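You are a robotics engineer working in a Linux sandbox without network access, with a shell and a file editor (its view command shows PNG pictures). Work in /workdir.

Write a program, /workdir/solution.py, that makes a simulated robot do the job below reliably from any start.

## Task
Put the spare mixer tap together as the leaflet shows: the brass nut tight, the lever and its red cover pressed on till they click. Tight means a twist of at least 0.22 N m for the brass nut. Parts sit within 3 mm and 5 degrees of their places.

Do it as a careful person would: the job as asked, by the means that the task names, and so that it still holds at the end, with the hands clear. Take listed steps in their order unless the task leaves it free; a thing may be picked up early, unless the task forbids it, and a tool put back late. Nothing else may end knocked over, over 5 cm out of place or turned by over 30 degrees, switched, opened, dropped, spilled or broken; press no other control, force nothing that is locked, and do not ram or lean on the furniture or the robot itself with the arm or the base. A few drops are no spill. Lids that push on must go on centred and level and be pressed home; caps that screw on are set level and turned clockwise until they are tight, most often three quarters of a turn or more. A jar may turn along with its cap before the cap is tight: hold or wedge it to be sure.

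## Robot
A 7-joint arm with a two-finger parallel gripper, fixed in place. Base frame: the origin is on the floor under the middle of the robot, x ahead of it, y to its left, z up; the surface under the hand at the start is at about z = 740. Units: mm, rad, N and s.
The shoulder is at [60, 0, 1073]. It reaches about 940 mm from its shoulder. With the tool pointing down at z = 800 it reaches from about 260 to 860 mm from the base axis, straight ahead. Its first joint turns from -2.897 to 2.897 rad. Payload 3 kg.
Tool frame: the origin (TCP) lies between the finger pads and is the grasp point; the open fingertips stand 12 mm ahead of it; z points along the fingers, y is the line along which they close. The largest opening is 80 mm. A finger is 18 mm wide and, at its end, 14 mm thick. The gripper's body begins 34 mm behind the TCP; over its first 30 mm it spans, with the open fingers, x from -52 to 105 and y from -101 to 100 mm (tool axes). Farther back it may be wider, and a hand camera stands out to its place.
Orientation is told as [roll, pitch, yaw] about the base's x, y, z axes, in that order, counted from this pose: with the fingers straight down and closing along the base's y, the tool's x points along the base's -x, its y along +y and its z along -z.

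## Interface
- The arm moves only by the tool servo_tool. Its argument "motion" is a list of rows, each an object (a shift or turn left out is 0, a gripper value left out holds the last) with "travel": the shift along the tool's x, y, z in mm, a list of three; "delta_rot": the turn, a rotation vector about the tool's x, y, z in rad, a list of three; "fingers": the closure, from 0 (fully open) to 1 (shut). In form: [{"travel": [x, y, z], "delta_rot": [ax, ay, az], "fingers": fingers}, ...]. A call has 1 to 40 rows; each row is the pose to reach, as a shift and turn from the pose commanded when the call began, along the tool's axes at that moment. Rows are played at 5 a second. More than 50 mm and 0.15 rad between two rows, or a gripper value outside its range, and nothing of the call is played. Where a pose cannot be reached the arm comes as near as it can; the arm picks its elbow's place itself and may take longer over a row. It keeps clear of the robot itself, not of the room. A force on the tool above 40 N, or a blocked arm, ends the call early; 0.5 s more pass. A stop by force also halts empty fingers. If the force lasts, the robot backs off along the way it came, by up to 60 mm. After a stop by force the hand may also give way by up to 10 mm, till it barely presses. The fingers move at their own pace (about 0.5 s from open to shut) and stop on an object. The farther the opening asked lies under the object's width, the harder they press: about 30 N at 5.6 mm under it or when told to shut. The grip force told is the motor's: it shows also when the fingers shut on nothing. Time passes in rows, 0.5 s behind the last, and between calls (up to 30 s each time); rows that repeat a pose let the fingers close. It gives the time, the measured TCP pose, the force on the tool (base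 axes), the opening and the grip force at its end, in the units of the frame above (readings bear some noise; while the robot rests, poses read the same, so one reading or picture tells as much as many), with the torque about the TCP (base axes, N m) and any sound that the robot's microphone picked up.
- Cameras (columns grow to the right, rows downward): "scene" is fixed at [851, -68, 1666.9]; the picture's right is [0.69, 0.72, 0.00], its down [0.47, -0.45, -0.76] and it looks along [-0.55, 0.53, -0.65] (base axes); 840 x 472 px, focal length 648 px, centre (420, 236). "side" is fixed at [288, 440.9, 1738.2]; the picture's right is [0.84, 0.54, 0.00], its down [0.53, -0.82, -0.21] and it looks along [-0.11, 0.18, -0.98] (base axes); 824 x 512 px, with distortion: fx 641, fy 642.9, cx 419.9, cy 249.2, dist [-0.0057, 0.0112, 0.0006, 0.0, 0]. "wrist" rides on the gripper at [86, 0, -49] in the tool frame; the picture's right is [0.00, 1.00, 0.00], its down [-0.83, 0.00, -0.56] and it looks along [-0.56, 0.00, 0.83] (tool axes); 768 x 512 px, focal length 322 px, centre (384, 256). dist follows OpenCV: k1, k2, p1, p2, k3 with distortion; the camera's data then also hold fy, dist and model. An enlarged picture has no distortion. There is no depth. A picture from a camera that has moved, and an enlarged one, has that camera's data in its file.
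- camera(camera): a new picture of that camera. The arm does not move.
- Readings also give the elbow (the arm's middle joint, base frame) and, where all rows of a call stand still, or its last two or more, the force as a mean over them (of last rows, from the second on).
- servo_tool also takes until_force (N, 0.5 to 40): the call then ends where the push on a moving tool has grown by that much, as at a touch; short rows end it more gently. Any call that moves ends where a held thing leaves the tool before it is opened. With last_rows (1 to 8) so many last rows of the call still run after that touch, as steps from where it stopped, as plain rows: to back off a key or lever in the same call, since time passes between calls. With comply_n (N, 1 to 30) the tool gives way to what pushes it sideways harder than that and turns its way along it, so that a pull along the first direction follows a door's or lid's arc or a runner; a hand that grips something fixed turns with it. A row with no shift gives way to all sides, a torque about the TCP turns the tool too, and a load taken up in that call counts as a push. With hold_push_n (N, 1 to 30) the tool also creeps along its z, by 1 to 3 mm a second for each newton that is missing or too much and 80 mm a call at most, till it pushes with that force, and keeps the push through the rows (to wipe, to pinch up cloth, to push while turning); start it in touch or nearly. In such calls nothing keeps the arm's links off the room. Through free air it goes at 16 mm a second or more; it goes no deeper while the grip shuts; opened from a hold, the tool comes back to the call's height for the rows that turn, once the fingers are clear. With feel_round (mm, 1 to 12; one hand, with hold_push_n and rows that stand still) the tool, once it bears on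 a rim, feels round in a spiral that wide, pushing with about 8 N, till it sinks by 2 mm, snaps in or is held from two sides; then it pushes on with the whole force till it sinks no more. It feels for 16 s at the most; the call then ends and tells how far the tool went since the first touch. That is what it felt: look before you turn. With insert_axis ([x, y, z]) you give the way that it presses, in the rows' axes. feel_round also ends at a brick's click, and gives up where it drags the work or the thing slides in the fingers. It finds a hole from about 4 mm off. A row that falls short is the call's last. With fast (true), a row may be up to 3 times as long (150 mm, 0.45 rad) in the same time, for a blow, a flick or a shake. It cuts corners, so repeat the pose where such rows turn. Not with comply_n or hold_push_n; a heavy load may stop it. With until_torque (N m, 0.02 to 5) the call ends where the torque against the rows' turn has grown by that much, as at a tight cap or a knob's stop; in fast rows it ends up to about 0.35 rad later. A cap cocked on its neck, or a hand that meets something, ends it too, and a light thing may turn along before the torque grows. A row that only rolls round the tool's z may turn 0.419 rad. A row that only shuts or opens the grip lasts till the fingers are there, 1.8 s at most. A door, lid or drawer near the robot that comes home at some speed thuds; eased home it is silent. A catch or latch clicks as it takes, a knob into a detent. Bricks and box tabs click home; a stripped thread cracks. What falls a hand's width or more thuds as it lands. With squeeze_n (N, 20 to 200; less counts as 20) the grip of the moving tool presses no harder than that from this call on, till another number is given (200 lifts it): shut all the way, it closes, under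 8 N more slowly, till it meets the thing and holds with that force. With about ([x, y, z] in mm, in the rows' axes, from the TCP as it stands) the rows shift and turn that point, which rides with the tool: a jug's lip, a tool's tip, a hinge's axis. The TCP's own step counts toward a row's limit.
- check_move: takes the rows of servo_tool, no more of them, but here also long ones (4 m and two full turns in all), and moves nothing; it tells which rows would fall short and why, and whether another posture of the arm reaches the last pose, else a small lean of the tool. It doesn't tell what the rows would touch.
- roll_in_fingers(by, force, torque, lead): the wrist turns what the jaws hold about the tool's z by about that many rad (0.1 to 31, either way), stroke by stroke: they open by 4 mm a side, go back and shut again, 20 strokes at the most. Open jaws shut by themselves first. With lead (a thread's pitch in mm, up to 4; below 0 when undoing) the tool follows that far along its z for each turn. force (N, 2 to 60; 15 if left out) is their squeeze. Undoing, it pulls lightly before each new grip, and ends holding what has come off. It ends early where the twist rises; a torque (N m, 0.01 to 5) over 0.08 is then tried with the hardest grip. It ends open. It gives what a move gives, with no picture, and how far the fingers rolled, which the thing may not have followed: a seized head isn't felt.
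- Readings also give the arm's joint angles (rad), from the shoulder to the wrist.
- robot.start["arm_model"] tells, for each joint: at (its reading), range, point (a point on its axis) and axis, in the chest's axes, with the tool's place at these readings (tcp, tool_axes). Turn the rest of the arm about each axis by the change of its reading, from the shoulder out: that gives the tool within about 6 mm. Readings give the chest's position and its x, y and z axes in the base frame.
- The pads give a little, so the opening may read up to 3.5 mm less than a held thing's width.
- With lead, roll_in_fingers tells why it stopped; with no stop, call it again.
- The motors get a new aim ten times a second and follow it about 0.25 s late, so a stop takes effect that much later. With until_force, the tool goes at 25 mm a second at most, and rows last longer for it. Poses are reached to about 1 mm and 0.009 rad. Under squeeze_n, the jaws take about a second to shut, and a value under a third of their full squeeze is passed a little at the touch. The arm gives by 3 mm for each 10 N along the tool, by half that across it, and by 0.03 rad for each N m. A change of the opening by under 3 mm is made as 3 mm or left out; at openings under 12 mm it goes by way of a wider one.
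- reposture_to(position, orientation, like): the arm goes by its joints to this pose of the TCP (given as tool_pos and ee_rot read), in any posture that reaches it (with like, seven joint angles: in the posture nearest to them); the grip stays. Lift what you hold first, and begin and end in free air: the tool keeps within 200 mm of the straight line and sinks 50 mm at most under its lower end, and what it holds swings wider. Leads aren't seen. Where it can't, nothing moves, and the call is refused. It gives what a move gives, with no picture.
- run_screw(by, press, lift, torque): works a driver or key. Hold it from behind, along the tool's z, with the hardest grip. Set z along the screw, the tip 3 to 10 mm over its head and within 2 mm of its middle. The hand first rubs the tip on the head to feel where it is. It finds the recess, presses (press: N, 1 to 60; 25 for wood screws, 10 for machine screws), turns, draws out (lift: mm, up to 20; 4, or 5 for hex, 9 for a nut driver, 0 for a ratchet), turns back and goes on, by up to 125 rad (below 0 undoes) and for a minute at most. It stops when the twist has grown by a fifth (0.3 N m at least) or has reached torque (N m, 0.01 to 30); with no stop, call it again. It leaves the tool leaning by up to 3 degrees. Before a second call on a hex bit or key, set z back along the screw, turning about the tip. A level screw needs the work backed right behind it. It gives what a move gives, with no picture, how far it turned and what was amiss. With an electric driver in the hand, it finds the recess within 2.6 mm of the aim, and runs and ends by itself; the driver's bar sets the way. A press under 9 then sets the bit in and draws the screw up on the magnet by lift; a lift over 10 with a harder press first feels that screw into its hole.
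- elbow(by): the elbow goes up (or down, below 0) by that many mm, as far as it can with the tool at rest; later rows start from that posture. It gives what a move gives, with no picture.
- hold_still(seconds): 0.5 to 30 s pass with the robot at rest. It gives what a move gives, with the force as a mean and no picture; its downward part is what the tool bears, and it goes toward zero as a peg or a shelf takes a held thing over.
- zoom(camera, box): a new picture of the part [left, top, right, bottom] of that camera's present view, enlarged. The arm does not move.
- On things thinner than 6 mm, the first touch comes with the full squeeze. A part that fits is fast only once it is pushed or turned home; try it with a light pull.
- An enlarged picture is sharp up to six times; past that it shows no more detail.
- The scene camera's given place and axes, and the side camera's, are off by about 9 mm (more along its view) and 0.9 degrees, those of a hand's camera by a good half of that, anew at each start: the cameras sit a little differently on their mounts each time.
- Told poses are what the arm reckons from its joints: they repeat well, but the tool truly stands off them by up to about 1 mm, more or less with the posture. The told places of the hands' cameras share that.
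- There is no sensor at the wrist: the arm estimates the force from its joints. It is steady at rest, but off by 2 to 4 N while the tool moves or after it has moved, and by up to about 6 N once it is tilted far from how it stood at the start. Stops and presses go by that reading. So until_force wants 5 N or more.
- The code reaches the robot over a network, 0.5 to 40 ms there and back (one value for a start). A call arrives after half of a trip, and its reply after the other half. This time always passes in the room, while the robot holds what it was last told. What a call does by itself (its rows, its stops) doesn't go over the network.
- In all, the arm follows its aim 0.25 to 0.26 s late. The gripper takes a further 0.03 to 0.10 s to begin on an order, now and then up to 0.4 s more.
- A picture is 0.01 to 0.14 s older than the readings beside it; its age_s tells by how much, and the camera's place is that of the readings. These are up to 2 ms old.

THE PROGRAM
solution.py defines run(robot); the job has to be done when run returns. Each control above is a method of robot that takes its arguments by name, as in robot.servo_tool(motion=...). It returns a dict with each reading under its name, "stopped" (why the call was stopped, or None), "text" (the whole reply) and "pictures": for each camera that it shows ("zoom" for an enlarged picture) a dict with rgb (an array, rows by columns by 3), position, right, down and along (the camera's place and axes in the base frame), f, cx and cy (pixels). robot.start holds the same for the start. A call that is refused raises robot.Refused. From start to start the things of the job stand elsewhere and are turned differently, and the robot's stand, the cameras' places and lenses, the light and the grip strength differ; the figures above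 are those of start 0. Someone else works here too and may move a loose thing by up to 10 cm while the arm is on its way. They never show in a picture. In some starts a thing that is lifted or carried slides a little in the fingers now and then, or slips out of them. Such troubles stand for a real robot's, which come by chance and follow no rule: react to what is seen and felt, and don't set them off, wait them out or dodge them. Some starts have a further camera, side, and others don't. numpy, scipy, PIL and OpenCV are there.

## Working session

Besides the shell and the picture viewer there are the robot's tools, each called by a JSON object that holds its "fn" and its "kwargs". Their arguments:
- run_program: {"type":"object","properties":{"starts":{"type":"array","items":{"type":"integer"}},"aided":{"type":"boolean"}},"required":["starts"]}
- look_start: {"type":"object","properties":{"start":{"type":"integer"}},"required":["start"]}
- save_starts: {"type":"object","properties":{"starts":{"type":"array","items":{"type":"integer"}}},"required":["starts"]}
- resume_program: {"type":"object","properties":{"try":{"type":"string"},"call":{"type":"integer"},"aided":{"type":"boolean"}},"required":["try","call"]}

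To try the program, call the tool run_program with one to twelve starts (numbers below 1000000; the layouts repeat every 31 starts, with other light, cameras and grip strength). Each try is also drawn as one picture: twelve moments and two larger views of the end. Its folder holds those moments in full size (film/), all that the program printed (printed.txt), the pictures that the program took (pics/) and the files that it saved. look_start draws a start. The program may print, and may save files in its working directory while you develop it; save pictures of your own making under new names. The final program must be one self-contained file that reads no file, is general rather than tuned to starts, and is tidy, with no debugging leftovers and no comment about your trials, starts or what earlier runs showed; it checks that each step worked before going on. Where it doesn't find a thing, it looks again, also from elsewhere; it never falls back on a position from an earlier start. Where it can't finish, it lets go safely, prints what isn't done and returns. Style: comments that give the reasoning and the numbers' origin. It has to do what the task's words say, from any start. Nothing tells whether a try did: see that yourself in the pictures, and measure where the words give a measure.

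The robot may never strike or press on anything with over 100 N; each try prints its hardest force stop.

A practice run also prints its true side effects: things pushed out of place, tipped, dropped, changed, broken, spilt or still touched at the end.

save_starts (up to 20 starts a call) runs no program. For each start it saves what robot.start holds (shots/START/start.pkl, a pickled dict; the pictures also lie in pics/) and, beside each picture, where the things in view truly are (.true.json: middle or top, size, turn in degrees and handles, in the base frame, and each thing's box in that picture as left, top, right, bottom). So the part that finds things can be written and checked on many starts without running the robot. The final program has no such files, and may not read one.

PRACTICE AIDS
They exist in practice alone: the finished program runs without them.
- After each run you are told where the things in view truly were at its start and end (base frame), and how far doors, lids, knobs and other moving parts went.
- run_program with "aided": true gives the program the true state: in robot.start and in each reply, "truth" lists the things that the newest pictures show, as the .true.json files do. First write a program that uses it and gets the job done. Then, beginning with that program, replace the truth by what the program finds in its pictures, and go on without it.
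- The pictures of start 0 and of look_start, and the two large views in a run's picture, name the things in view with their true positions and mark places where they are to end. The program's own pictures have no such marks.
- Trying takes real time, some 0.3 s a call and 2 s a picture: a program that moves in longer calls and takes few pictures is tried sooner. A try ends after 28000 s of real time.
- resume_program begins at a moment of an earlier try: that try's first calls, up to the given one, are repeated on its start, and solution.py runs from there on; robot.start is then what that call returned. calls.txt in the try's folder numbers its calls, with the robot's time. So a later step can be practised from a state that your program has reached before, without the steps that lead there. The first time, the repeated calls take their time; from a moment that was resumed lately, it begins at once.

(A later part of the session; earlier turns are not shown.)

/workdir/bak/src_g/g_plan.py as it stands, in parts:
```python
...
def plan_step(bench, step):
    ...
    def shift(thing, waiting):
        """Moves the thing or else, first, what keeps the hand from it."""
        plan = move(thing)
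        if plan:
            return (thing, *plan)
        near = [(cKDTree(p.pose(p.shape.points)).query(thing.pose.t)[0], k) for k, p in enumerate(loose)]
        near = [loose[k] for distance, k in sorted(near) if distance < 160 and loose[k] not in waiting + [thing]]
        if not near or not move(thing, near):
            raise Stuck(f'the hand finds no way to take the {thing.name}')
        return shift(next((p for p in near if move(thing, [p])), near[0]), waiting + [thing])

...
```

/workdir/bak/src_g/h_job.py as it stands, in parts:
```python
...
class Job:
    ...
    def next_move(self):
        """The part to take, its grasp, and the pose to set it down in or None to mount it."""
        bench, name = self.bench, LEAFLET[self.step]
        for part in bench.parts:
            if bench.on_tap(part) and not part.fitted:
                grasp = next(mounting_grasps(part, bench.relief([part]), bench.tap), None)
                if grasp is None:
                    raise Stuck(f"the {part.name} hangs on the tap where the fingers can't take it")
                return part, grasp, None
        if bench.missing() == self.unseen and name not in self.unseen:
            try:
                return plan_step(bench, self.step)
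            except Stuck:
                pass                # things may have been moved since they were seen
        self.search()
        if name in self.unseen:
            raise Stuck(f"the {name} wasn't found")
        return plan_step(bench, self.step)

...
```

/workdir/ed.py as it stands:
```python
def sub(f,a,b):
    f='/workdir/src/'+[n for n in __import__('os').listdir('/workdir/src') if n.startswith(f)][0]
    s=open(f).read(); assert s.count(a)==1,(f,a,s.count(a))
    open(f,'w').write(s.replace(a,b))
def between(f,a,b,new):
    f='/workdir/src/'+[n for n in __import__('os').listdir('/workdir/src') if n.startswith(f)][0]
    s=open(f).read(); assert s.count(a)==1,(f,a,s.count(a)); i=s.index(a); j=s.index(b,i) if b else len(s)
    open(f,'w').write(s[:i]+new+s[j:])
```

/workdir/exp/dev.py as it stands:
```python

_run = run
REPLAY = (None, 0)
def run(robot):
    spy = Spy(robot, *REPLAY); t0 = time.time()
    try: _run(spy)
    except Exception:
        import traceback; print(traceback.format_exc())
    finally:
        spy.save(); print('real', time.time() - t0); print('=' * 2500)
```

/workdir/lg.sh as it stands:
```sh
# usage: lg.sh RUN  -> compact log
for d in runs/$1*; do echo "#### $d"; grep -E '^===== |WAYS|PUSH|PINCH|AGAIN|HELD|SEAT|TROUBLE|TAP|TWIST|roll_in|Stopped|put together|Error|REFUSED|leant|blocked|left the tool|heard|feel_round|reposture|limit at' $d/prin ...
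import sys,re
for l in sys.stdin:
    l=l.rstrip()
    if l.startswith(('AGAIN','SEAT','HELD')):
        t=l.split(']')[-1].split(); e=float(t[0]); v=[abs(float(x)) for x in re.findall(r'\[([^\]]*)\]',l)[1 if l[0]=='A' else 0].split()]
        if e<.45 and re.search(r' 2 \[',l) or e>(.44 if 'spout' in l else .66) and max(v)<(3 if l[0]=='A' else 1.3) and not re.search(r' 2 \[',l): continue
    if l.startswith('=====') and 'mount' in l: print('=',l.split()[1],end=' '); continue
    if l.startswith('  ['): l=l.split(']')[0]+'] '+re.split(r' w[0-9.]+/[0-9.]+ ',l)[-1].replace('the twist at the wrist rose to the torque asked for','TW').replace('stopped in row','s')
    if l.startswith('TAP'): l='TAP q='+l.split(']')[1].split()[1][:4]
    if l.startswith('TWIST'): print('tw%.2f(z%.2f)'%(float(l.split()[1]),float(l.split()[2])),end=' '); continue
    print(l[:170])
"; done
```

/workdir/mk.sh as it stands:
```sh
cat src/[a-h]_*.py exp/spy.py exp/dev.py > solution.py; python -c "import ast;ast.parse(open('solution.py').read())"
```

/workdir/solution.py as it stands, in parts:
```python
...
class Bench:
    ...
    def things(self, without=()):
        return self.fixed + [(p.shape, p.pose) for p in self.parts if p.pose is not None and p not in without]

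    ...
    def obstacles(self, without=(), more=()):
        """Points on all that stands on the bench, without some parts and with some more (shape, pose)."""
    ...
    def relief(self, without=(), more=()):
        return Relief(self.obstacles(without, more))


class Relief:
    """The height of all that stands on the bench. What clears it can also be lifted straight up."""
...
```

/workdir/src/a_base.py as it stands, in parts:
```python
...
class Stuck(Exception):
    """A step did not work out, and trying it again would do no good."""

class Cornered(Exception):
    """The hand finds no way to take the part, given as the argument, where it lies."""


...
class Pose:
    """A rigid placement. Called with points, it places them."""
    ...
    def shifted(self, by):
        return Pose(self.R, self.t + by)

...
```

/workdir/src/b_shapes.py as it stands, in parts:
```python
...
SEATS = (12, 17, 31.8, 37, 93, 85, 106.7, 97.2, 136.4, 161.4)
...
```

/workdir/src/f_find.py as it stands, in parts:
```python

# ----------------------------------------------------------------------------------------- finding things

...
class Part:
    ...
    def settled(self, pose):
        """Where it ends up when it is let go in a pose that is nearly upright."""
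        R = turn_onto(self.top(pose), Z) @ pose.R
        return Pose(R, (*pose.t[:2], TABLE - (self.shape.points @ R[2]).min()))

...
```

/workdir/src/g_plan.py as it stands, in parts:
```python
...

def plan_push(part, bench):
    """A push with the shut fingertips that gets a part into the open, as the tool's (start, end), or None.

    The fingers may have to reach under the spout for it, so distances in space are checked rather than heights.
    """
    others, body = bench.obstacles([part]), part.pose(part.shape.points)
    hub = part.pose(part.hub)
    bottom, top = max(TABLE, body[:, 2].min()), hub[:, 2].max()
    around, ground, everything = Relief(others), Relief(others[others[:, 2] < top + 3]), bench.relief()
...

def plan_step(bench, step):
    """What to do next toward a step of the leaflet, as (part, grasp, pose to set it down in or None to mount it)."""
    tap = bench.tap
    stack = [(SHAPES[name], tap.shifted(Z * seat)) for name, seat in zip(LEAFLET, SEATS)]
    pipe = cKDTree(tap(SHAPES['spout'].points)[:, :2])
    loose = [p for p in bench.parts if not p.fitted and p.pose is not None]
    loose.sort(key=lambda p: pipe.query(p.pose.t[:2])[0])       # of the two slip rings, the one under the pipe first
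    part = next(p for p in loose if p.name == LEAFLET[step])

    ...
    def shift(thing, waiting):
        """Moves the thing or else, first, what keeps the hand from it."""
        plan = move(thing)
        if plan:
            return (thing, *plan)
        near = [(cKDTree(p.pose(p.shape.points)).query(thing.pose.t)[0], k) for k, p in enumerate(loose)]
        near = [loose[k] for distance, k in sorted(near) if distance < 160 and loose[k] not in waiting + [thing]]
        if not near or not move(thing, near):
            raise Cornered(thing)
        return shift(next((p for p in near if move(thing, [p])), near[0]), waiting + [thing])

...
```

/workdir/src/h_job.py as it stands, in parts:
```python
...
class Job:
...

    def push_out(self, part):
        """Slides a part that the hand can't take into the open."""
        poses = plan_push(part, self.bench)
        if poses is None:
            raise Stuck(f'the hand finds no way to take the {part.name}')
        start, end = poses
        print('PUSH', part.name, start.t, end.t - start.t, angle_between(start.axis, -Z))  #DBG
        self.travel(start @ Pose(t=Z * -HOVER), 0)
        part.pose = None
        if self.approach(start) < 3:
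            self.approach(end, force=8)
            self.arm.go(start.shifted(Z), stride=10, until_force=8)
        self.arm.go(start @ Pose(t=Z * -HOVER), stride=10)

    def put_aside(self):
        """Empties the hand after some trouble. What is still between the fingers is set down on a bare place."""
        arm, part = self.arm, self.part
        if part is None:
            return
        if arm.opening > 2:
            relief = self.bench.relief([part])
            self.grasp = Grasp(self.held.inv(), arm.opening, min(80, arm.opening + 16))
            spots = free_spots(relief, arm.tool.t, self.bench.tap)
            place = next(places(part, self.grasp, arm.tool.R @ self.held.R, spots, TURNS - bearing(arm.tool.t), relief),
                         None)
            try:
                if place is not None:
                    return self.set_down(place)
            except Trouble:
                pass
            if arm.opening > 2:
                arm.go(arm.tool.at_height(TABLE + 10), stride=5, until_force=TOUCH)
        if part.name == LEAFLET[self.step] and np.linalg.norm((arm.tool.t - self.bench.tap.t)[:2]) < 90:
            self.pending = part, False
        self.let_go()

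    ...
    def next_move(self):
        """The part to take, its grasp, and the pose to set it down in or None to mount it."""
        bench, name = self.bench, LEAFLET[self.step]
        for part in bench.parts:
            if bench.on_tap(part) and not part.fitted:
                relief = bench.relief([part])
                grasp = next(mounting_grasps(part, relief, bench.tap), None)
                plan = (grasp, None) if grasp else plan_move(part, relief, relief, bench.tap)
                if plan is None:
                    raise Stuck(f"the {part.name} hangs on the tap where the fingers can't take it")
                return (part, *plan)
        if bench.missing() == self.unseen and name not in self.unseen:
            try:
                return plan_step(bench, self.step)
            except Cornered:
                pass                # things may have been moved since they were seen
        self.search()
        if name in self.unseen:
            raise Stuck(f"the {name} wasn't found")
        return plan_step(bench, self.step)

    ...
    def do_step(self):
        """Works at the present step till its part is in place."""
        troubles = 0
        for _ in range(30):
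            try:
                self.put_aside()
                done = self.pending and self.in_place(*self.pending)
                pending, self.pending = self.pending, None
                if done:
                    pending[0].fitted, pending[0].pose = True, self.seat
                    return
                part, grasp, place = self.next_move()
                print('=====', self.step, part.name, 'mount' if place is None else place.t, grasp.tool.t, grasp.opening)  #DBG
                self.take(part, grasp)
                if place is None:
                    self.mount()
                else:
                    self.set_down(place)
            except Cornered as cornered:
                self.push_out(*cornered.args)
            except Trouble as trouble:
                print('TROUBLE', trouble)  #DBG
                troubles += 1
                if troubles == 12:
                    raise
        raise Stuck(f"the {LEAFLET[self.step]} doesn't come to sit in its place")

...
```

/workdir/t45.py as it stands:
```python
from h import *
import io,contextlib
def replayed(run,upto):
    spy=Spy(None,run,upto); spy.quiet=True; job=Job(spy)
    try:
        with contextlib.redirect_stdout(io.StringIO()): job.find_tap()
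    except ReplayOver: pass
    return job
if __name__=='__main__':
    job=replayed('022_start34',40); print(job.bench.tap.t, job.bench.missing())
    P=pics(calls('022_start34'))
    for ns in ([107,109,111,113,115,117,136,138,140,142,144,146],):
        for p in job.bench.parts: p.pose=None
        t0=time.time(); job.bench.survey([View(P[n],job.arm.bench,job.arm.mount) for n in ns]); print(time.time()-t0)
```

```bash
cd /workdir && export OMP_NUM_THREADS=1 && python - <<'E'
import sys; sys.path.insert(0,'/workdir')
from ed import *
between('g',"def plan_push(part, bench):","def plan_step(bench, step):","")
sub('g',"raise Cornered(thing)","raise Stuck(f'the hand finds no way to take the {thing.name}')")
between('a',"class Cornered(Exception):","# ------------------------------------------------------------","")
between('h',"    def push_out(self, part):","    def put_aside(self):","")
sub('h',"            except Cornered:\n","            except Stuck:\n")
sub('h',"""            except Cornered as cornered:
                self.push_out(*cornered.args)
""","")
E
grep -n "obstacles(" src/*.py; cat > t70.py <<'E'
from t45 import *
job=replayed('029_start155',40); B=job.bench
for k in range(4):
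    p=B.parts[k]; p.fitted=True; p.pose=B.tap.shifted(Z*SEATS[k])
B.parts[4].pose=Pose(t=[117.62,715.23,740])
for k in range(3):
    q,g,pose=plan_step(B,4); print(q.name,g.tool.t,g.width,g.opening,pose and pose.t)
    if pose is None: break
    q.pose=q.settled(pose)
E
python t70.py; (python t41.py 1 0 3 > /tmp/a.txt 2>&1 &  python t41.py 2 7 9 > /tmp/b.txt 2>&1; wait); cut -c1-150 /tmp/a.txt /tmp/b.txt | grep -c ok;  cut -c1-150 /tmp/a.txt /tmp/b.txt | grep -v " ok"
```

```text
src/f_find.py:314:    def obstacles(self, without=(), more=()):
src/f_find.py:325:        return Relief(self.obstacles(without, more))
slip ring [23.4  -3.08 13.  ] 9 25 [384.39 456.47 740.1 ]
slip ring [ 0.   0.  12.8] 56.2 72.2 None
40
3 brass nut roll 1.6 r685 room22: FAIL 4s
7 plinth ring roll 3.1 r948 room82: FAIL 0s
9 red cover roll 3.1 r907 room89: FAIL 0s
9 red cover roll 1.6 r968 room32: FAIL 0s
```

```bash
cd /workdir && export OMP_NUM_THREADS=1 && python - <<'E'
import sys; sys.path.insert(0,'/workdir')
from ed import *
between('f',"    def obstacles(self, without=(), more=()):","class Relief:",'''    def relief(self, without=(), more=()):
        """All that stands on the bench, without some parts and with some more (shape, pose)."""
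        clutter = self.clutter
        for part in without:
            if part.pose is not None:
                distance = cKDTree(part.pose(part.shape.points)).query(clutter, distance_upper_bound=45)[0]
                clutter = clutter[distance > 45]
        points = [pose(shape.points) for shape, pose in self.things(without) + list(more)]
        return Relief(np.vstack(points + [self.leaflets, clutter]))


''')
E
python t70.py && sh mk.sh && wc -l solution.py
```

```text
slip ring [23.4  -3.08 13.  ] 9 25 [384.39 456.47 740.1 ]
slip ring [ 0.   0.  12.8] 56.2 72.2 None
2056 solution.py
```

{"fn": "run_program", "kwargs": {"starts": [16,17,18,19,20,156,157,158]}}

```text
start 16: the program ran to its end; ended at 629 s after 315 calls; force stops 0; side effects: none; picture: runs/031_start16/film.png
truly, at the start (base frame, mm): base seal middle [345.0, 502.0, 762.0], turned -43.0 degrees; plinth ring middle [668.0, 498.0, 747.0], turned 116.0 degrees; slip ring middle [406.0, 569.0, 762.0], turned -43.0 degrees; swivel spout middle [329.0, 617.0, 797.0], turned -133.0 degrees; slip ring middle [467.0, 635.0, 762.0], turned -43.0 degrees; tap cartridge middle [584.0, 642.0, 774.0], turned -156.0 degrees; dome cover middle [767.0, 291.0, 758.0], turned 72.0 degrees; brass nut middle [423.0, 361.0, 748.0], turned -159.0 degrees; spare tap lever middle [582.0, 351.0, 758.0], turned 65.0 degrees; screw cover middle [685.0, 266.0, 746.0], turned -13.0 degrees
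truly, at the end (base frame, mm): base seal middle [529.0, 486.0, 755.0], turned -158.0 degrees; plinth ring middle [529.0, 487.0, 764.0], turned 124.0 degrees; slip ring middle [530.0, 486.0, 774.0], turned -132.0 degrees; swivel spout middle [477.0, 539.0, 819.0], turned -45.0 degrees; slip ring middle [529.0, 487.0, 835.0], turned -57.0 degrees; tap cartridge middle [529.0, 486.0, 859.0], turned -165.0 degrees; dome cover middle [529.0, 487.0, 856.0], turned 95.0 degrees; brass nut middle [529.0, 486.0, 855.0], turned 179.0 degrees; spare tap lever middle [503.0, 513.0, 895.0], turned -45.0 degrees; screw cover middle [529.0, 486.0, 908.0], turned 11.0 degrees; tap parts board middle [373.0, 599.0, 766.0], turned -43.0 degrees; tap leaflet middle [776.0, 668.0, 873.0], turned -46.0 degrees
==========================================================================================================================================================================================================================================================================================================================================================================================================================================================================================================================================================================================================================================================================================================================================================================================================================================================================================================================================================================================================================================================================================================================================================================================================================================================================================================================================================================================================================================================================================================================================================================================================================================================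=========================================================================================================================================================================================================================================================================================================================================================================================================================================================================================================================================================================================================================================================================================================================================================================================================================================================================================================================================

start 17: the program ran to its end; ended at 586 s after 277 calls; force stops 0; side effects: none; picture: runs/031_start17/film.png
truly, at the start (base frame, mm): base seal middle [529.0, -120.0, 762.0], turned -101.0 degrees; plinth ring middle [589.0, -518.0, 747.0], turned 42.0 degrees; slip ring middle [618.0, -136.0, 762.0], turned -101.0 degrees; swivel spout middle [525.0, 6.0, 771.0], turned -164.0 degrees; slip ring middle [706.0, -153.0, 762.0], turned -101.0 degrees; tap cartridge middle [439.0, -513.0, 774.0], turned -33.0 degrees; dome cover middle [564.0, -390.0, 758.0], turned 24.0 degrees; brass nut middle [784.0, -291.0, 748.0], turned 170.0 degrees; spare tap lever middle [741.0, -524.0, 758.0], turned 23.0 degrees; screw cover middle [415.0, -359.0, 746.0], turned 175.0 degrees
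truly, at the end (base frame, mm): base seal middle [618.0, -280.0, 754.0], turned -155.0 degrees; plinth ring middle [618.0, -280.0, 764.0], turned 76.0 degrees; slip ring middle [618.0, -280.0, 774.0], turned -120.0 degrees; swivel spout middle [618.0, -206.0, 819.0], turned -90.0 degrees; slip ring middle [619.0, -280.0, 835.0], turned 67.0 degrees; tap cartridge middle [619.0, -280.0, 859.0], turned -8.0 degrees; dome cover middle [618.0, -280.0, 856.0], turned 65.0 degrees; brass nut middle [618.0, -280.0, 855.0], turned 140.0 degrees; spare tap lever middle [741.0, -524.0, 758.0], turned 23.0 degrees; screw cover middle [415.0, -359.0, 746.0], turned 175.0 degrees
========================================================================================================================================================================================================================================================================================================================================================================================================================================================================================================================================================================================================================================================================================================================================================================================================================================================================================================================================================================================================================================================================================================================================================================================================================================================================================================================================================================================================================================================================================================================================================================================================================================================================================================================================================================================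===========================================================================================================================================================================================================================================================================================================================================================================================================================================================================================================================================================================================================================================================================================================================================================================================================

start 18: the program ran to its end; ended at 591 s after 295 calls; force stops 0; side effects: none; picture: runs/031_start18/film.png
truly, at the start (base frame, mm): base seal middle [365.0, 423.0, 762.0], turned -57.0 degrees; plinth ring middle [686.0, 451.0, 747.0], turned -11.0 degrees; slip ring middle [440.0, 472.0, 762.0], turned -57.0 degrees; swivel spout middle [378.0, 539.0, 797.0], turned -147.0 degrees; slip ring middle [516.0, 521.0, 762.0], turned -57.0 degrees; tap cartridge middle [561.0, 115.0, 774.0], turned 122.0 degrees; dome cover middle [483.0, 287.0, 758.0], turned -114.0 degrees; brass nut middle [516.0, 191.0, 748.0], turned 20.0 degrees; spare tap lever middle [660.0, 330.0, 758.0], turned -54.0 degrees; screw cover middle [593.0, 469.0, 746.0], turned 57.0 degrees
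truly, at the end (base frame, mm): base seal middle [564.0, 380.0, 754.0], turned -158.0 degrees; plinth ring middle [565.0, 380.0, 764.0], turned -22.0 degrees; slip ring middle [565.0, 380.0, 774.0], turned -140.0 degrees; swivel spout middle [512.0, 433.0, 819.0], turned -45.0 degrees; slip ring middle [564.0, 381.0, 835.0], turned -65.0 degrees; tap cartridge middle [564.0, 380.0, 859.0], turned 144.0 degrees; dome cover middle [564.0, 380.0, 856.0], turned -114.0 degrees; brass nut middle [564.0, 380.0, 855.0], turned 8.0 degrees; spare tap lever middle [538.0, 407.0, 895.0], turned -45.0 degrees; screw cover middle [564.0, 380.0, 908.0], turned 49.0 degrees; tap parts board middle [416.0, 510.0, 766.0], turned -57.0 degrees; tap leaflet middle [757.0, 611.0, 873.0], turned -47.0 degrees
===========================================================================================================================================================================================================================================================================================================================================================================================================================================================================================================================================================================================================================================================================================================================================================================================================================================================================================================================================================================================================================================================================================================================================================================================================================================================================================================================================================================================================================================================================================================================================================================================================================================================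========================================================================================================================================================================================================================================================================================================================================================================================================================================================================================================================================================================================================================================================================================================================================================================================================================================================================================================================================

start 19: the program ran to its end; ended at 636 s after 303 calls; force stops 0; side effects: none; picture: runs/031_start19/film.png
truly, at the start (base frame, mm): base seal middle [9.0, 536.0, 762.0], turned -2.0 degrees; plinth ring middle [303.0, 549.0, 747.0], turned 79.0 degrees; slip ring middle [11.0, 626.0, 762.0], turned -2.0 degrees; swivel spout middle [-79.0, 612.0, 797.0], turned -92.0 degrees; slip ring middle [14.0, 716.0, 762.0], turned -2.0 degrees; tap cartridge middle [305.0, 674.0, 774.0], turned 111.0 degrees; dome cover middle [513.0, 514.0, 758.0], turned -10.0 degrees; brass nut middle [169.0, 731.0, 748.0], turned -170.0 degrees; spare tap lever middle [144.0, 483.0, 758.0], turned 80.0 degrees; screw cover middle [397.0, 625.0, 746.0], turned 143.0 degrees
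truly, at the end (base frame, mm): base seal middle [180.0, 617.0, 754.0], turned -136.0 degrees; plinth ring middle [180.0, 618.0, 764.0], turned 68.0 degrees; slip ring middle [181.0, 618.0, 774.0], turned -96.0 degrees; swivel spout middle [106.0, 618.0, 819.0], turned 0.0 degrees; slip ring middle [180.0, 618.0, 835.0], turned -170.0 degrees; tap cartridge middle [181.0, 618.0, 859.0], turned 127.0 degrees; dome cover middle [180.0, 618.0, 856.0], turned 23.0 degrees; brass nut middle [180.0, 618.0, 855.0], turned 12.0 degrees; spare tap lever middle [143.0, 617.0, 895.0], turned 0.0 degrees; screw cover middle [181.0, 618.0, 908.0], turned 161.0 degrees; tap parts board middle [-33.0, 627.0, 766.0], turned -2.0 degrees; tap leaflet middle [180.0, 937.0, 873.0], turned 0.0 degrees
===================================================================================================================================================================================================================================================================================================================================================================================================================================================================================================================================================================================================================================================================================================================================================================================================================================================================================================================================================================================================================================================================================================================================================================================================================================================================================================================================================================================================================================================================================================================================================================================================================================================================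================================================================================================================================================================================================================================================================================================================================================================================================================================================================================================================================================================================================================================================================================================================================================================================================================================================================================================================================

start 20: the program ran to its end; ended at 711 s after 358 calls; force stops 0; side effects: none; picture: runs/031_start20/film.png
truly, at the start (base frame, mm): base seal middle [400.0, 503.0, 762.0], turned -49.0 degrees; plinth ring middle [554.0, 111.0, 747.0], turned 48.0 degrees; slip ring middle [468.0, 562.0, 762.0], turned -49.0 degrees; swivel spout middle [346.0, 669.0, 765.0], turned -167.0 degrees; slip ring middle [537.0, 620.0, 762.0], turned -49.0 degrees; tap cartridge middle [769.0, 408.0, 774.0], turned -158.0 degrees; dome cover middle [411.0, 303.0, 758.0], turned -27.0 degrees; brass nut middle [678.0, 284.0, 748.0], turned -104.0 degrees; spare tap lever middle [842.0, 341.0, 758.0], turned 69.0 degrees; screw cover middle [694.0, 361.0, 746.0], turned -37.0 degrees; tap parts board middle [439.0, 596.0, 766.0], turned -49.0 degrees
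truly, at the end (base frame, mm): base seal middle [529.0, 416.0, 754.0], turned -61.0 degrees; plinth ring middle [529.0, 416.0, 764.0], turned 73.0 degrees; slip ring middle [529.0, 416.0, 774.0], turned -61.0 degrees; swivel spout middle [477.0, 469.0, 819.0], turned -45.0 degrees; slip ring middle [529.0, 416.0, 835.0], turned -60.0 degrees; tap cartridge middle [529.0, 415.0, 859.0], turned -133.0 degrees; dome cover middle [528.0, 415.0, 856.0], turned -23.0 degrees; brass nut middle [529.0, 416.0, 855.0], turned -106.0 degrees; spare tap lever middle [503.0, 442.0, 895.0], turned -45.0 degrees; screw cover middle [529.0, 415.0, 908.0], turned -28.0 degrees; tap parts board middle [439.0, 596.0, 766.0], turned -49.0 degrees; tap leaflet middle [754.0, 641.0, 873.0], turned -45.0 degrees
==========================================================================================================================================================================================================================================================================================================================================================================================================================================================================================================================================================================================================================================================================================================================================================================================================================================================================================================================================================================================================================================================================================================================================================================================================================================================================================================================================================================================================================================================================================================================================================================================================================================================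=========================================================================================================================================================================================================================================================================================================================================================================================================================================================================================================================================================================================================================================================================================================================================================================================================================================================================================================================================

start 156: the program ran to its end; ended at 616 s after 302 calls; force stops 0; side effects: none; picture: runs/031_start156/film.png
truly, at the start (base frame, mm): base seal middle [25.0, 580.0, 762.0], turned 5.0 degrees; plinth ring middle [135.0, 499.0, 747.0], turned -152.0 degrees; slip ring middle [17.0, 670.0, 762.0], turned 5.0 degrees; swivel spout middle [-139.0, 532.0, 760.0], turned 121.0 degrees; slip ring middle [9.0, 759.0, 762.0], turned 5.0 degrees; tap cartridge middle [433.0, 586.0, 774.0], turned 60.0 degrees; dome cover middle [276.0, 702.0, 758.0], turned 78.0 degrees; brass nut middle [158.0, 723.0, 748.0], turned -100.0 degrees; spare tap lever middle [405.0, 734.0, 758.0], turned -143.0 degrees; screw cover middle [230.0, 783.0, 746.0], turned 113.0 degrees
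truly, at the end (base frame, mm): base seal middle [181.0, 618.0, 755.0], turned -22.0 degrees; plinth ring middle [180.0, 618.0, 764.0], turned -155.0 degrees; slip ring middle [180.0, 618.0, 774.0], turned -6.0 degrees; swivel spout middle [106.0, 618.0, 819.0], turned 0.0 degrees; slip ring middle [180.0, 618.0, 835.0], turned -13.0 degrees; tap cartridge middle [180.0, 617.0, 859.0], turned 79.0 degrees; dome cover middle [180.0, 618.0, 856.0], turned 82.0 degrees; brass nut middle [180.0, 618.0, 855.0], turned 79.0 degrees; spare tap lever middle [143.0, 618.0, 895.0], turned 0.0 degrees; screw cover middle [180.0, 617.0, 908.0], turned 117.0 degrees; tap parts board middle [-28.0, 666.0, 766.0], turned 5.0 degrees; tap leaflet middle [195.0, 933.0, 873.0], turned 0.0 degrees
======================================================================================================================================================================================================================================================================================================================================================================================================================================================================================================================================================================================================================================================================================================================================================================================================================================================================================================================================================================================================================================================================================================================================================================================================================================================================================================================================================================================================================================================================================================================================================================================================================================================================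=============================================================================================================================================================================================================================================================================================================================================================================================================================================================================================================================================================================================================================================================================================================================================================================================================================================================================================================================

start 157: the program ran to its end; ended at 867 s after 417 calls; force stops 1, the hardest at 40 N; side effects: none; picture: runs/031_start157/film.png
truly, at the start (base frame, mm): base seal middle [38.0, 625.0, 762.0], turned 19.0 degrees; plinth ring middle [166.0, 794.0, 747.0], turned 112.0 degrees; slip ring middle [10.0, 710.0, 762.0], turned 19.0 degrees; swivel spout middle [-131.0, 570.0, 760.0], turned 125.0 degrees; slip ring middle [-19.0, 795.0, 762.0], turned 19.0 degrees; tap cartridge middle [336.0, 553.0, 774.0], turned 68.0 degrees; dome cover middle [435.0, 620.0, 758.0], turned 8.0 degrees; brass nut middle [152.0, 561.0, 748.0], turned -114.0 degrees; spare tap lever middle [427.0, 729.0, 758.0], turned -125.0 degrees; screw cover middle [321.0, 739.0, 746.0], turned 76.0 degrees
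truly, at the end (base frame, mm): base seal middle [180.0, 668.0, 754.0], turned 1.0 degrees; plinth ring middle [180.0, 669.0, 764.0], turned 106.0 degrees; slip ring middle [180.0, 668.0, 774.0], turned 1.0 degrees; swivel spout middle [106.0, 667.0, 819.0], turned 0.0 degrees; slip ring middle [179.0, 668.0, 835.0], turned 3.0 degrees; tap cartridge middle [180.0, 668.0, 859.0], turned 88.0 degrees; dome cover middle [179.0, 668.0, 856.0], turned 32.0 degrees; brass nut middle [180.0, 668.0, 855.0], turned -136.0 degrees; spare tap lever middle [142.0, 667.0, 895.0], turned 1.0 degrees; screw cover middle [180.0, 668.0, 908.0], turned 88.0 degrees; tap parts board middle [-33.0, 696.0, 766.0], turned 19.0 degrees; tap leaflet middle [273.0, 979.0, 873.0], turned -2.0 degrees
=========================================================================================================================================================================================================================================================================================================================================================================================================================================================================================================================================================================================================================================================================================================================================================================================================================================================================================================================================================================================================================================================================================================================================================================================================================================================================================================================================================================================================================================================================================================================================================================================================================================================================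==========================================================================================================================================================================================================================================================================================================================================================================================================================================================================================================================================================================================================================================================================================================================================================================================================================================================================================================================

start 158: the program ran to its end; ended at 564 s after 280 calls; force stops 0; side effects: none; picture: runs/031_start158/film.png
truly, at the start (base frame, mm): base seal middle [478.0, 79.0, 762.0], turned -102.0 degrees; plinth ring middle [659.0, -356.0, 747.0], turned 169.0 degrees; slip ring middle [566.0, 61.0, 762.0], turned -102.0 degrees; swivel spout middle [568.0, 152.0, 797.0], turned 168.0 degrees; slip ring middle [654.0, 42.0, 762.0], turned -102.0 degrees; tap cartridge middle [414.0, -131.0, 774.0], turned -37.0 degrees; dome cover middle [508.0, -83.0, 758.0], turned 38.0 degrees; brass nut middle [591.0, -271.0, 748.0], turned -61.0 degrees; spare tap lever middle [441.0, -343.0, 758.0], turned -101.0 degrees; screw cover middle [535.0, -207.0, 746.0], turned -78.0 degrees
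truly, at the end (base frame, mm): base seal middle [618.0, -130.0, 754.0], turned -139.0 degrees; plinth ring middle [617.0, -130.0, 764.0], turned 180.0 degrees; slip ring middle [618.0, -129.0, 835.0], turned -123.0 degrees; swivel spout middle [618.0, -56.0, 819.0], turned -90.0 degrees; slip ring middle [618.0, -130.0, 774.0], turned 126.0 degrees; tap cartridge middle [618.0, -130.0, 859.0], turned -28.0 degrees; dome cover middle [618.0, -129.0, 856.0], turned 32.0 degrees; brass nut middle [618.0, -130.0, 855.0], turned -50.0 degrees; spare tap lever middle [618.0, -92.0, 895.0], turned -89.0 degrees; screw cover middle [618.0, -130.0, 908.0], turned -90.0 degrees; tap leaflet middle [908.0, -137.0, 873.0], turned -85.0 degrees; tap parts board middle [575.0, 105.0, 766.0], turned -102.0 degrees
================================================================================================================================================================================================================================================================================================================================================================================================================================================================================================================================================================================================================================================================================================================================================================================================================================================================================================================================================================================================================================================================================================================================================================================================================================================================================================================================================================================================================================================================================================================================================================================================================================================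===================================================================================================================================================================================================================================================================================================================================================================================================================================================================================================================================================================================================================================================================================================================================================================================================================================================================================================================================================
```

```bash
cd /workdir; sh lg.sh 031
```

```text
#### runs/031_start156
TAP q=0.83
= 0 = 1 = 2 ===== 3 spout [ -8.93 419.46 767.41] [-65.41  -4.96  43.68] 35.6
===== 3 spout [-155.88  416.69  748.63] [ 0.54 -2.03 59.91] 71
AGAIN spout [-12.26 419.14 766.81] [-3.87 -0.67  0.69] [ 0.03 -0.03 -0.01] 0.55 0.9842630624771118
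===== 3 red cover [305.71 458.28 740.07] [ 0.1   0.37 14.1 ] 33.8
= 3 AGAIN spout [-157.95  420.63  747.87] [-2.4   3.56  1.21] [-0.    0.01  0.02] 0.75 0.9507123231887817
SEAT spout 1 [ 0.   -0.   55.37] [-179.94    0.62   -1.85] 0.65 0.7656083703041077
= 4 = 5 = 6   [196] fingers rolled: 17.977 | strokes: 7
  [200] fingers rolled: 0.925 | strokes: 2 | stopped: TW
tw0.45(z0.08) = 7 = 8 AGAIN lever [375.12 711.6  740.12] [0.7  0.56 0.12] [ 0.   -0.    0.01] 0.65 0.8352425694465637
  [273] heard: snap | s 16: FORCE
SEAT lever 2 [-0.06 -0.12  0.21] [ 0.06  0.34 -0.42] 0.74 0.8586281538009644
= 9   [299] heard: snap | s 11: FORCE
The tap is put together.
#### runs/031_start157
TAP q=0.81
= 0 ===== 1 plinth ring [229.78 427.52 740.11] [ 0.24  0.31 14.06] 74.5
  [53] heard: thud | s 6: the held thing left the tool; the commanded pose is now the measured one
TROUBLE the plinth ring slipped in the fingers
WAYS plinth ring [(1, 0.81, 0.01, [166.0, 795.0, 746.0]), (1, 0.81, 0.01, [166.0, 795.0, 746.0]), (0, 0.31, 3.13, [166.0, 794.0, 746.0]), (0, 0.3, 3.13, [166.0, 794.0, 74
===== 1 plinth ring [229.78 427.52 740.11] [ 0.24  0.31 14.06] 74.5
= 1 = 2 ===== 3 spout [-22.43 436.84 772.19] [-70.31  -4.98  45.8 ] 35.6
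===== 3 spout [-95.66 414.44 746.66] [-0.18 -1.4  60.49] 71
===== 3 slip ring [229.76 427.53 742.11] [ 0.19  0.34 12.06] 72.2
===== 3 red cover [472.55 462.82 740.1 ] [-0. -0. 13.] 33.8
= 3   [184] s 4: the held thing left the tool; the commanded pose is now the measured one
TROUBLE the spout slipped in the fingers
WAYS spout [(1, 0.67, 0.27, [-16.0, 434.0, 771.0]), (1, 0.67, 0.27, [-16.0, 434.0, 770.0]), (1, 0.67, 0.27, [-16.0, 434.0, 770.0]), (0, 0.25, 0.49, [-12.0, 431.0, 791.0])
= 3 SEAT spout 1 [-0.47 -0.31 55.42] [179.8   -0.78   1.54] 0.57 0.7282057404518127
= 4 = 5 = 6   [278] fingers rolled: 17.802 | strokes: 7
  [283] fingers rolled: 1.85 | strokes: 3 | stopped: TW
tw0.46(z-0.13) = 7   [328] s 7: the force on the tool passed its limit at 40 N (the readings are from after the stop); the commanded pose is now the measured one
TROUBLE the dome cover slipped in the fingers
WAYS dome cover [(1, 0.76, 0.01, [434.0, 619.0, 758.0]), (1, 0.76, 0.01, [434.0, 619.0, 758.0]), (0, 0.32, 3.13, [433.0, 618.0, 753.0]), (0, 0.31, 3.12, [433.0, 618.0, 75
= 7 = 8   [390] heard: snap | s 17: FORCE
SEAT lever 2 [-0.13 -0.15  0.04] [ 0.13 -0.    0.26] 0.74 0.85463547706604
= 9   [414] heard: snap | s 13: FORCE
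The tap is put together.
#### runs/031_start158
TAP q=0.81
= 0 = 1 = 2 ===== 3 slip ring [ 417.38 -530.93  740.1 ] [-0. -0. 13.] 72.2
= 3 SEAT spout 1 [-0.42  0.56 55.5 ] [   0.82 -179.83    1.71] 0.54 0.7107658386230469
= 4 = 5 = 6   [170] fingers rolled: 17.994 | strokes: 7
  [175] fingers rolled: 3.421 | strokes: 5 | stopped: TW
tw0.40(z0.01) = 7 AGAIN dome cover [507.94 -82.6  740.07] [ 0.66 -0.27  0.07] [0. 0. 0.] 0.6 0.9001941680908203
= 8   [253] heard: snap | s 12: FORCE
SEAT lever 2 [ 0.2  -0.13  0.13] [-0.04  0.13  1.02] 0.66 0.8450836539268494
= 9   [277] heard: snap | s 16: FORCE
The tap is put together.
#### runs/031_start16
TAP q=0.85
= 0   [36] heard: thud
===== 1 plinth ring [575.44 161.02 740.  ] [-0. -0. 16.] 74.5
= 1 = 2 ===== 3 slip ring [473.64 201.26 740.1 ] [-0. -0. 13.] 72.2
===== 3 cartridge [686.88 128.91 740.  ] [ 0.28  0.68 48.24] 39.1
= 3 SEAT spout 1 [-0.61  0.52 55.59] [ 126.16 -128.39    1.77] 0.55 0.7380632162094116
= 4 = 5 AGAIN cartridge [689.8  132.27 740.57] [2.6  3.37 0.57] [ 0.  0. -0.] 0.8 0.5580902695655823
= 6   [201] fingers rolled: 17.802 | strokes: 7
  [206] fingers rolled: 2.234 | strokes: 3 | stopped: TW
tw0.57(z0.08) = 7 = 8   [288] heard: snap | s 18: FORCE
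SEAT lever 2 [ 0.35 -0.18  0.23] [-0.12  0.05 -0.3 ] 0.71 0.8711165189743042
= 9   [312] heard: snap | s 13: FORCE
The tap is put together.
#### runs/031_start17
TAP q=0.82
= 0 = 1 TROUBLE the fingers didn't get hold of the plinth ring
WAYS plinth ring [(1, 0.74, 0.0, [587.0, -613.0, 745.0]), (1, 0.74, 0.0, [587.0, -613.0, 745.0]), (1, 0.41, 3.14, [587.0, -613.0, 747.0]), (1, 0.39, 3.14, [587.0, -613.0,
===== 1 plinth ring [ 342.71 -574.17  740.11] [ 0.36  0.15 14.06] 74.5
= 1 = 2 = 3 SEAT spout 1 [-0.18  0.18 54.48] [  0.14 179.8   -0.44] 0.46 0.6613426804542542
= 4 = 5 = 6   [199] fingers rolled: 17.977 | strokes: 7
  [203] fingers rolled: 2.88 | strokes: 7 | stopped: TW
tw0.46(z-0.03) = 7 Stopped: the hand finds no way to take the lever. Not done: lever, red cover.
#### runs/031_start18
TAP q=0.80
= 0 HELD base seal [-1.18 -0.31 -1.42] [ 1.86 -1.34 -0.01] 0.89
  [38] heard: thud
= 1 = 2 ===== 3 slip ring [697.04  61.48 741.1 ] [ 0. -0. 12.] 72.2
===== 3 red cover [653.   180.96 740.07] [ 0.05 -0.38 14.1 ] 33.8
= 3 SEAT spout 1 [-0.4   0.53 55.46] [-126.32  127.98   -2.27] 0.55 0.662500262260437
SEAT spout 2 [ 0.15  0.15 -0.03] [-0.46 -0.8  -0.41] 0.57 0.8255152702331543
SEAT spout 2 [-0.26  0.38 55.06] [-122.63  130.87   -0.94] 0.48 0.6742961406707764
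= 4 = 5 = 6   [193] fingers rolled: 17.977 | strokes: 7
  [197] fingers rolled: 1.449 | strokes: 3 | stopped: TW
tw0.81(z0.00) = 7 = 8   [268] heard: snap | s 16: FORCE
SEAT lever 2 [ 0.14 -0.06  0.06] [-0.12  0.   -0.15] 0.66 0.8586457967758179
= 9   [292] heard: snap | s 13: FORCE
The tap is put together.
#### runs/031_start19
TAP q=0.83
= 0 = 1 AGAIN plinth ring [303.95 551.52 740.03] [1.62 3.23 0.03] [-0.  0. -0.] 0.07 0.12621359527111053
TROUBLE the plinth ring isn't where it was
WAYS plinth ring [(1, 0.78, 0.01, [230.0, 495.0, 745.0]), (1, 0.78, 0.01, [230.0, 495.0, 745.0]), (1, 0.38, 3.13, [230.0, 494.0, 746.0]), (0, 0.26, 3.13, [229.0, 495.0, 7
= 1   [69] heard: thud | s 6: the held thing left the tool; the commanded pose is now the measured one
TROUBLE the plinth ring slipped in the fingers
WAYS plinth ring [(1, 0.79, 0.01, [229.0, 495.0, 745.0]), (1, 0.79, 0.01, [229.0, 495.0, 745.0]), (1, 0.41, 3.13, [229.0, 494.0, 747.0]), (1, 0.39, 3.13, [229.0, 494.0, 7
= 1 = 2 = 3 SEAT spout 1 [-0.41 -0.27 55.48] [179.64  -0.69   1.51] 0.57 0.7531272172927856
= 4 = 5 HELD cartridge [-0.29 -0.32  0.51] [ 0.12 -1.13 -0.03] 0.37
HELD cartridge [ 0.05 -0.87  9.56] [ 1.04  1.06 -0.19] 0.87
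= 6   [198] fingers rolled: 17.977 | strokes: 7
  [204] fingers rolled: 2.862 | strokes: 4 | stopped: TW
tw0.53(z0.01) = 7 = 8   [276] heard: snap | s 10: FORCE
SEAT lever 2 [ 0.24  0.13 -0.16] [-0.02  0.16  0.14] 0.76 0.8659490346908569
= 9   [300] heard: snap | s 12: FORCE
The tap is put together.
#### runs/031_start20
TAP q=0.83
= 0 = 1 = 2 ===== 3 spout [114.36 461.45 767.47] [-0.  5.  6.] 71
===== 3 spout [277.62 487.2  746.66] [ 0.7   2.6  55.33] 71
AGAIN spout [115.31 457.54 767.5 ] [ 0.54 -4.4   0.72] [0.02 0.06 0.04] 0.67 0.9907898902893066
===== 3 red cover [543.87 190.46 740.1 ] [ 0. -0. 13.] 33.8
===== 3 cartridge [690.22 111.44 740.  ] [ 0.45  0.59 48.24] 39.1
TROUBLE the cartridge slipped in the fingers
===== 3 lever [518.36  58.24 740.  ] [-1.82  1.4  41.37] 23.6
AGAIN lever [849.74 373.96 740.  ] [-4.57 -1.67 -0.  ] [ 0.   -0.   -0.05] 0.07 0.07015079259872437
TROUBLE the lever isn't where it was
WAYS lever [(1, 0.7, 0.0, [802.0, 300.0, 758.0]), (1, 0.7, 0.0, [802.0, 300.0, 758.0]), (0, 0.22, 3.02, [801.0, 295.0, 754.0]), (0, 0.22, 3.02, [801.0, 295.0, 754.0])]
===== 3 lever [580.85  91.12 740.  ] [ 0.64 -0.37 19.24] 59
AGAIN lever [818.8  334.41 740.02] [1.21 0.08 0.02] [ 0.   -0.   -0.01] 0.65 0.8397341370582581
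= 3 SEAT spout 1 [-0.31  0.72 55.56] [-125.71  128.31   -1.83] 0.54 0.6704232692718506
= 4 HELD slip ring [ 0.11 -0.1   5.21] [-0.03  0.36 -0.02] 0.85
= 5 = 6   [238] fingers rolled: 17.977 | strokes: 7
  [242] fingers rolled: 1.763 | strokes: 3 | stopped: TW
tw0.56(z0.05) = 7 = 8   [331] the tool went since the first touch: [0.0 -0.9 0.1] | s 2: it sank and bears again or is held from two sides; the commanded pose is now the measured one
  [334] heard: snap | s 14: FORCE
SEAT lever 2 [ 0.12 -0.11  0.27] [0.25 0.31 0.11] 0.72 0.8319209814071655
= 9   [355] heard: snap | s 12: FORCE
The tap is put together.
```

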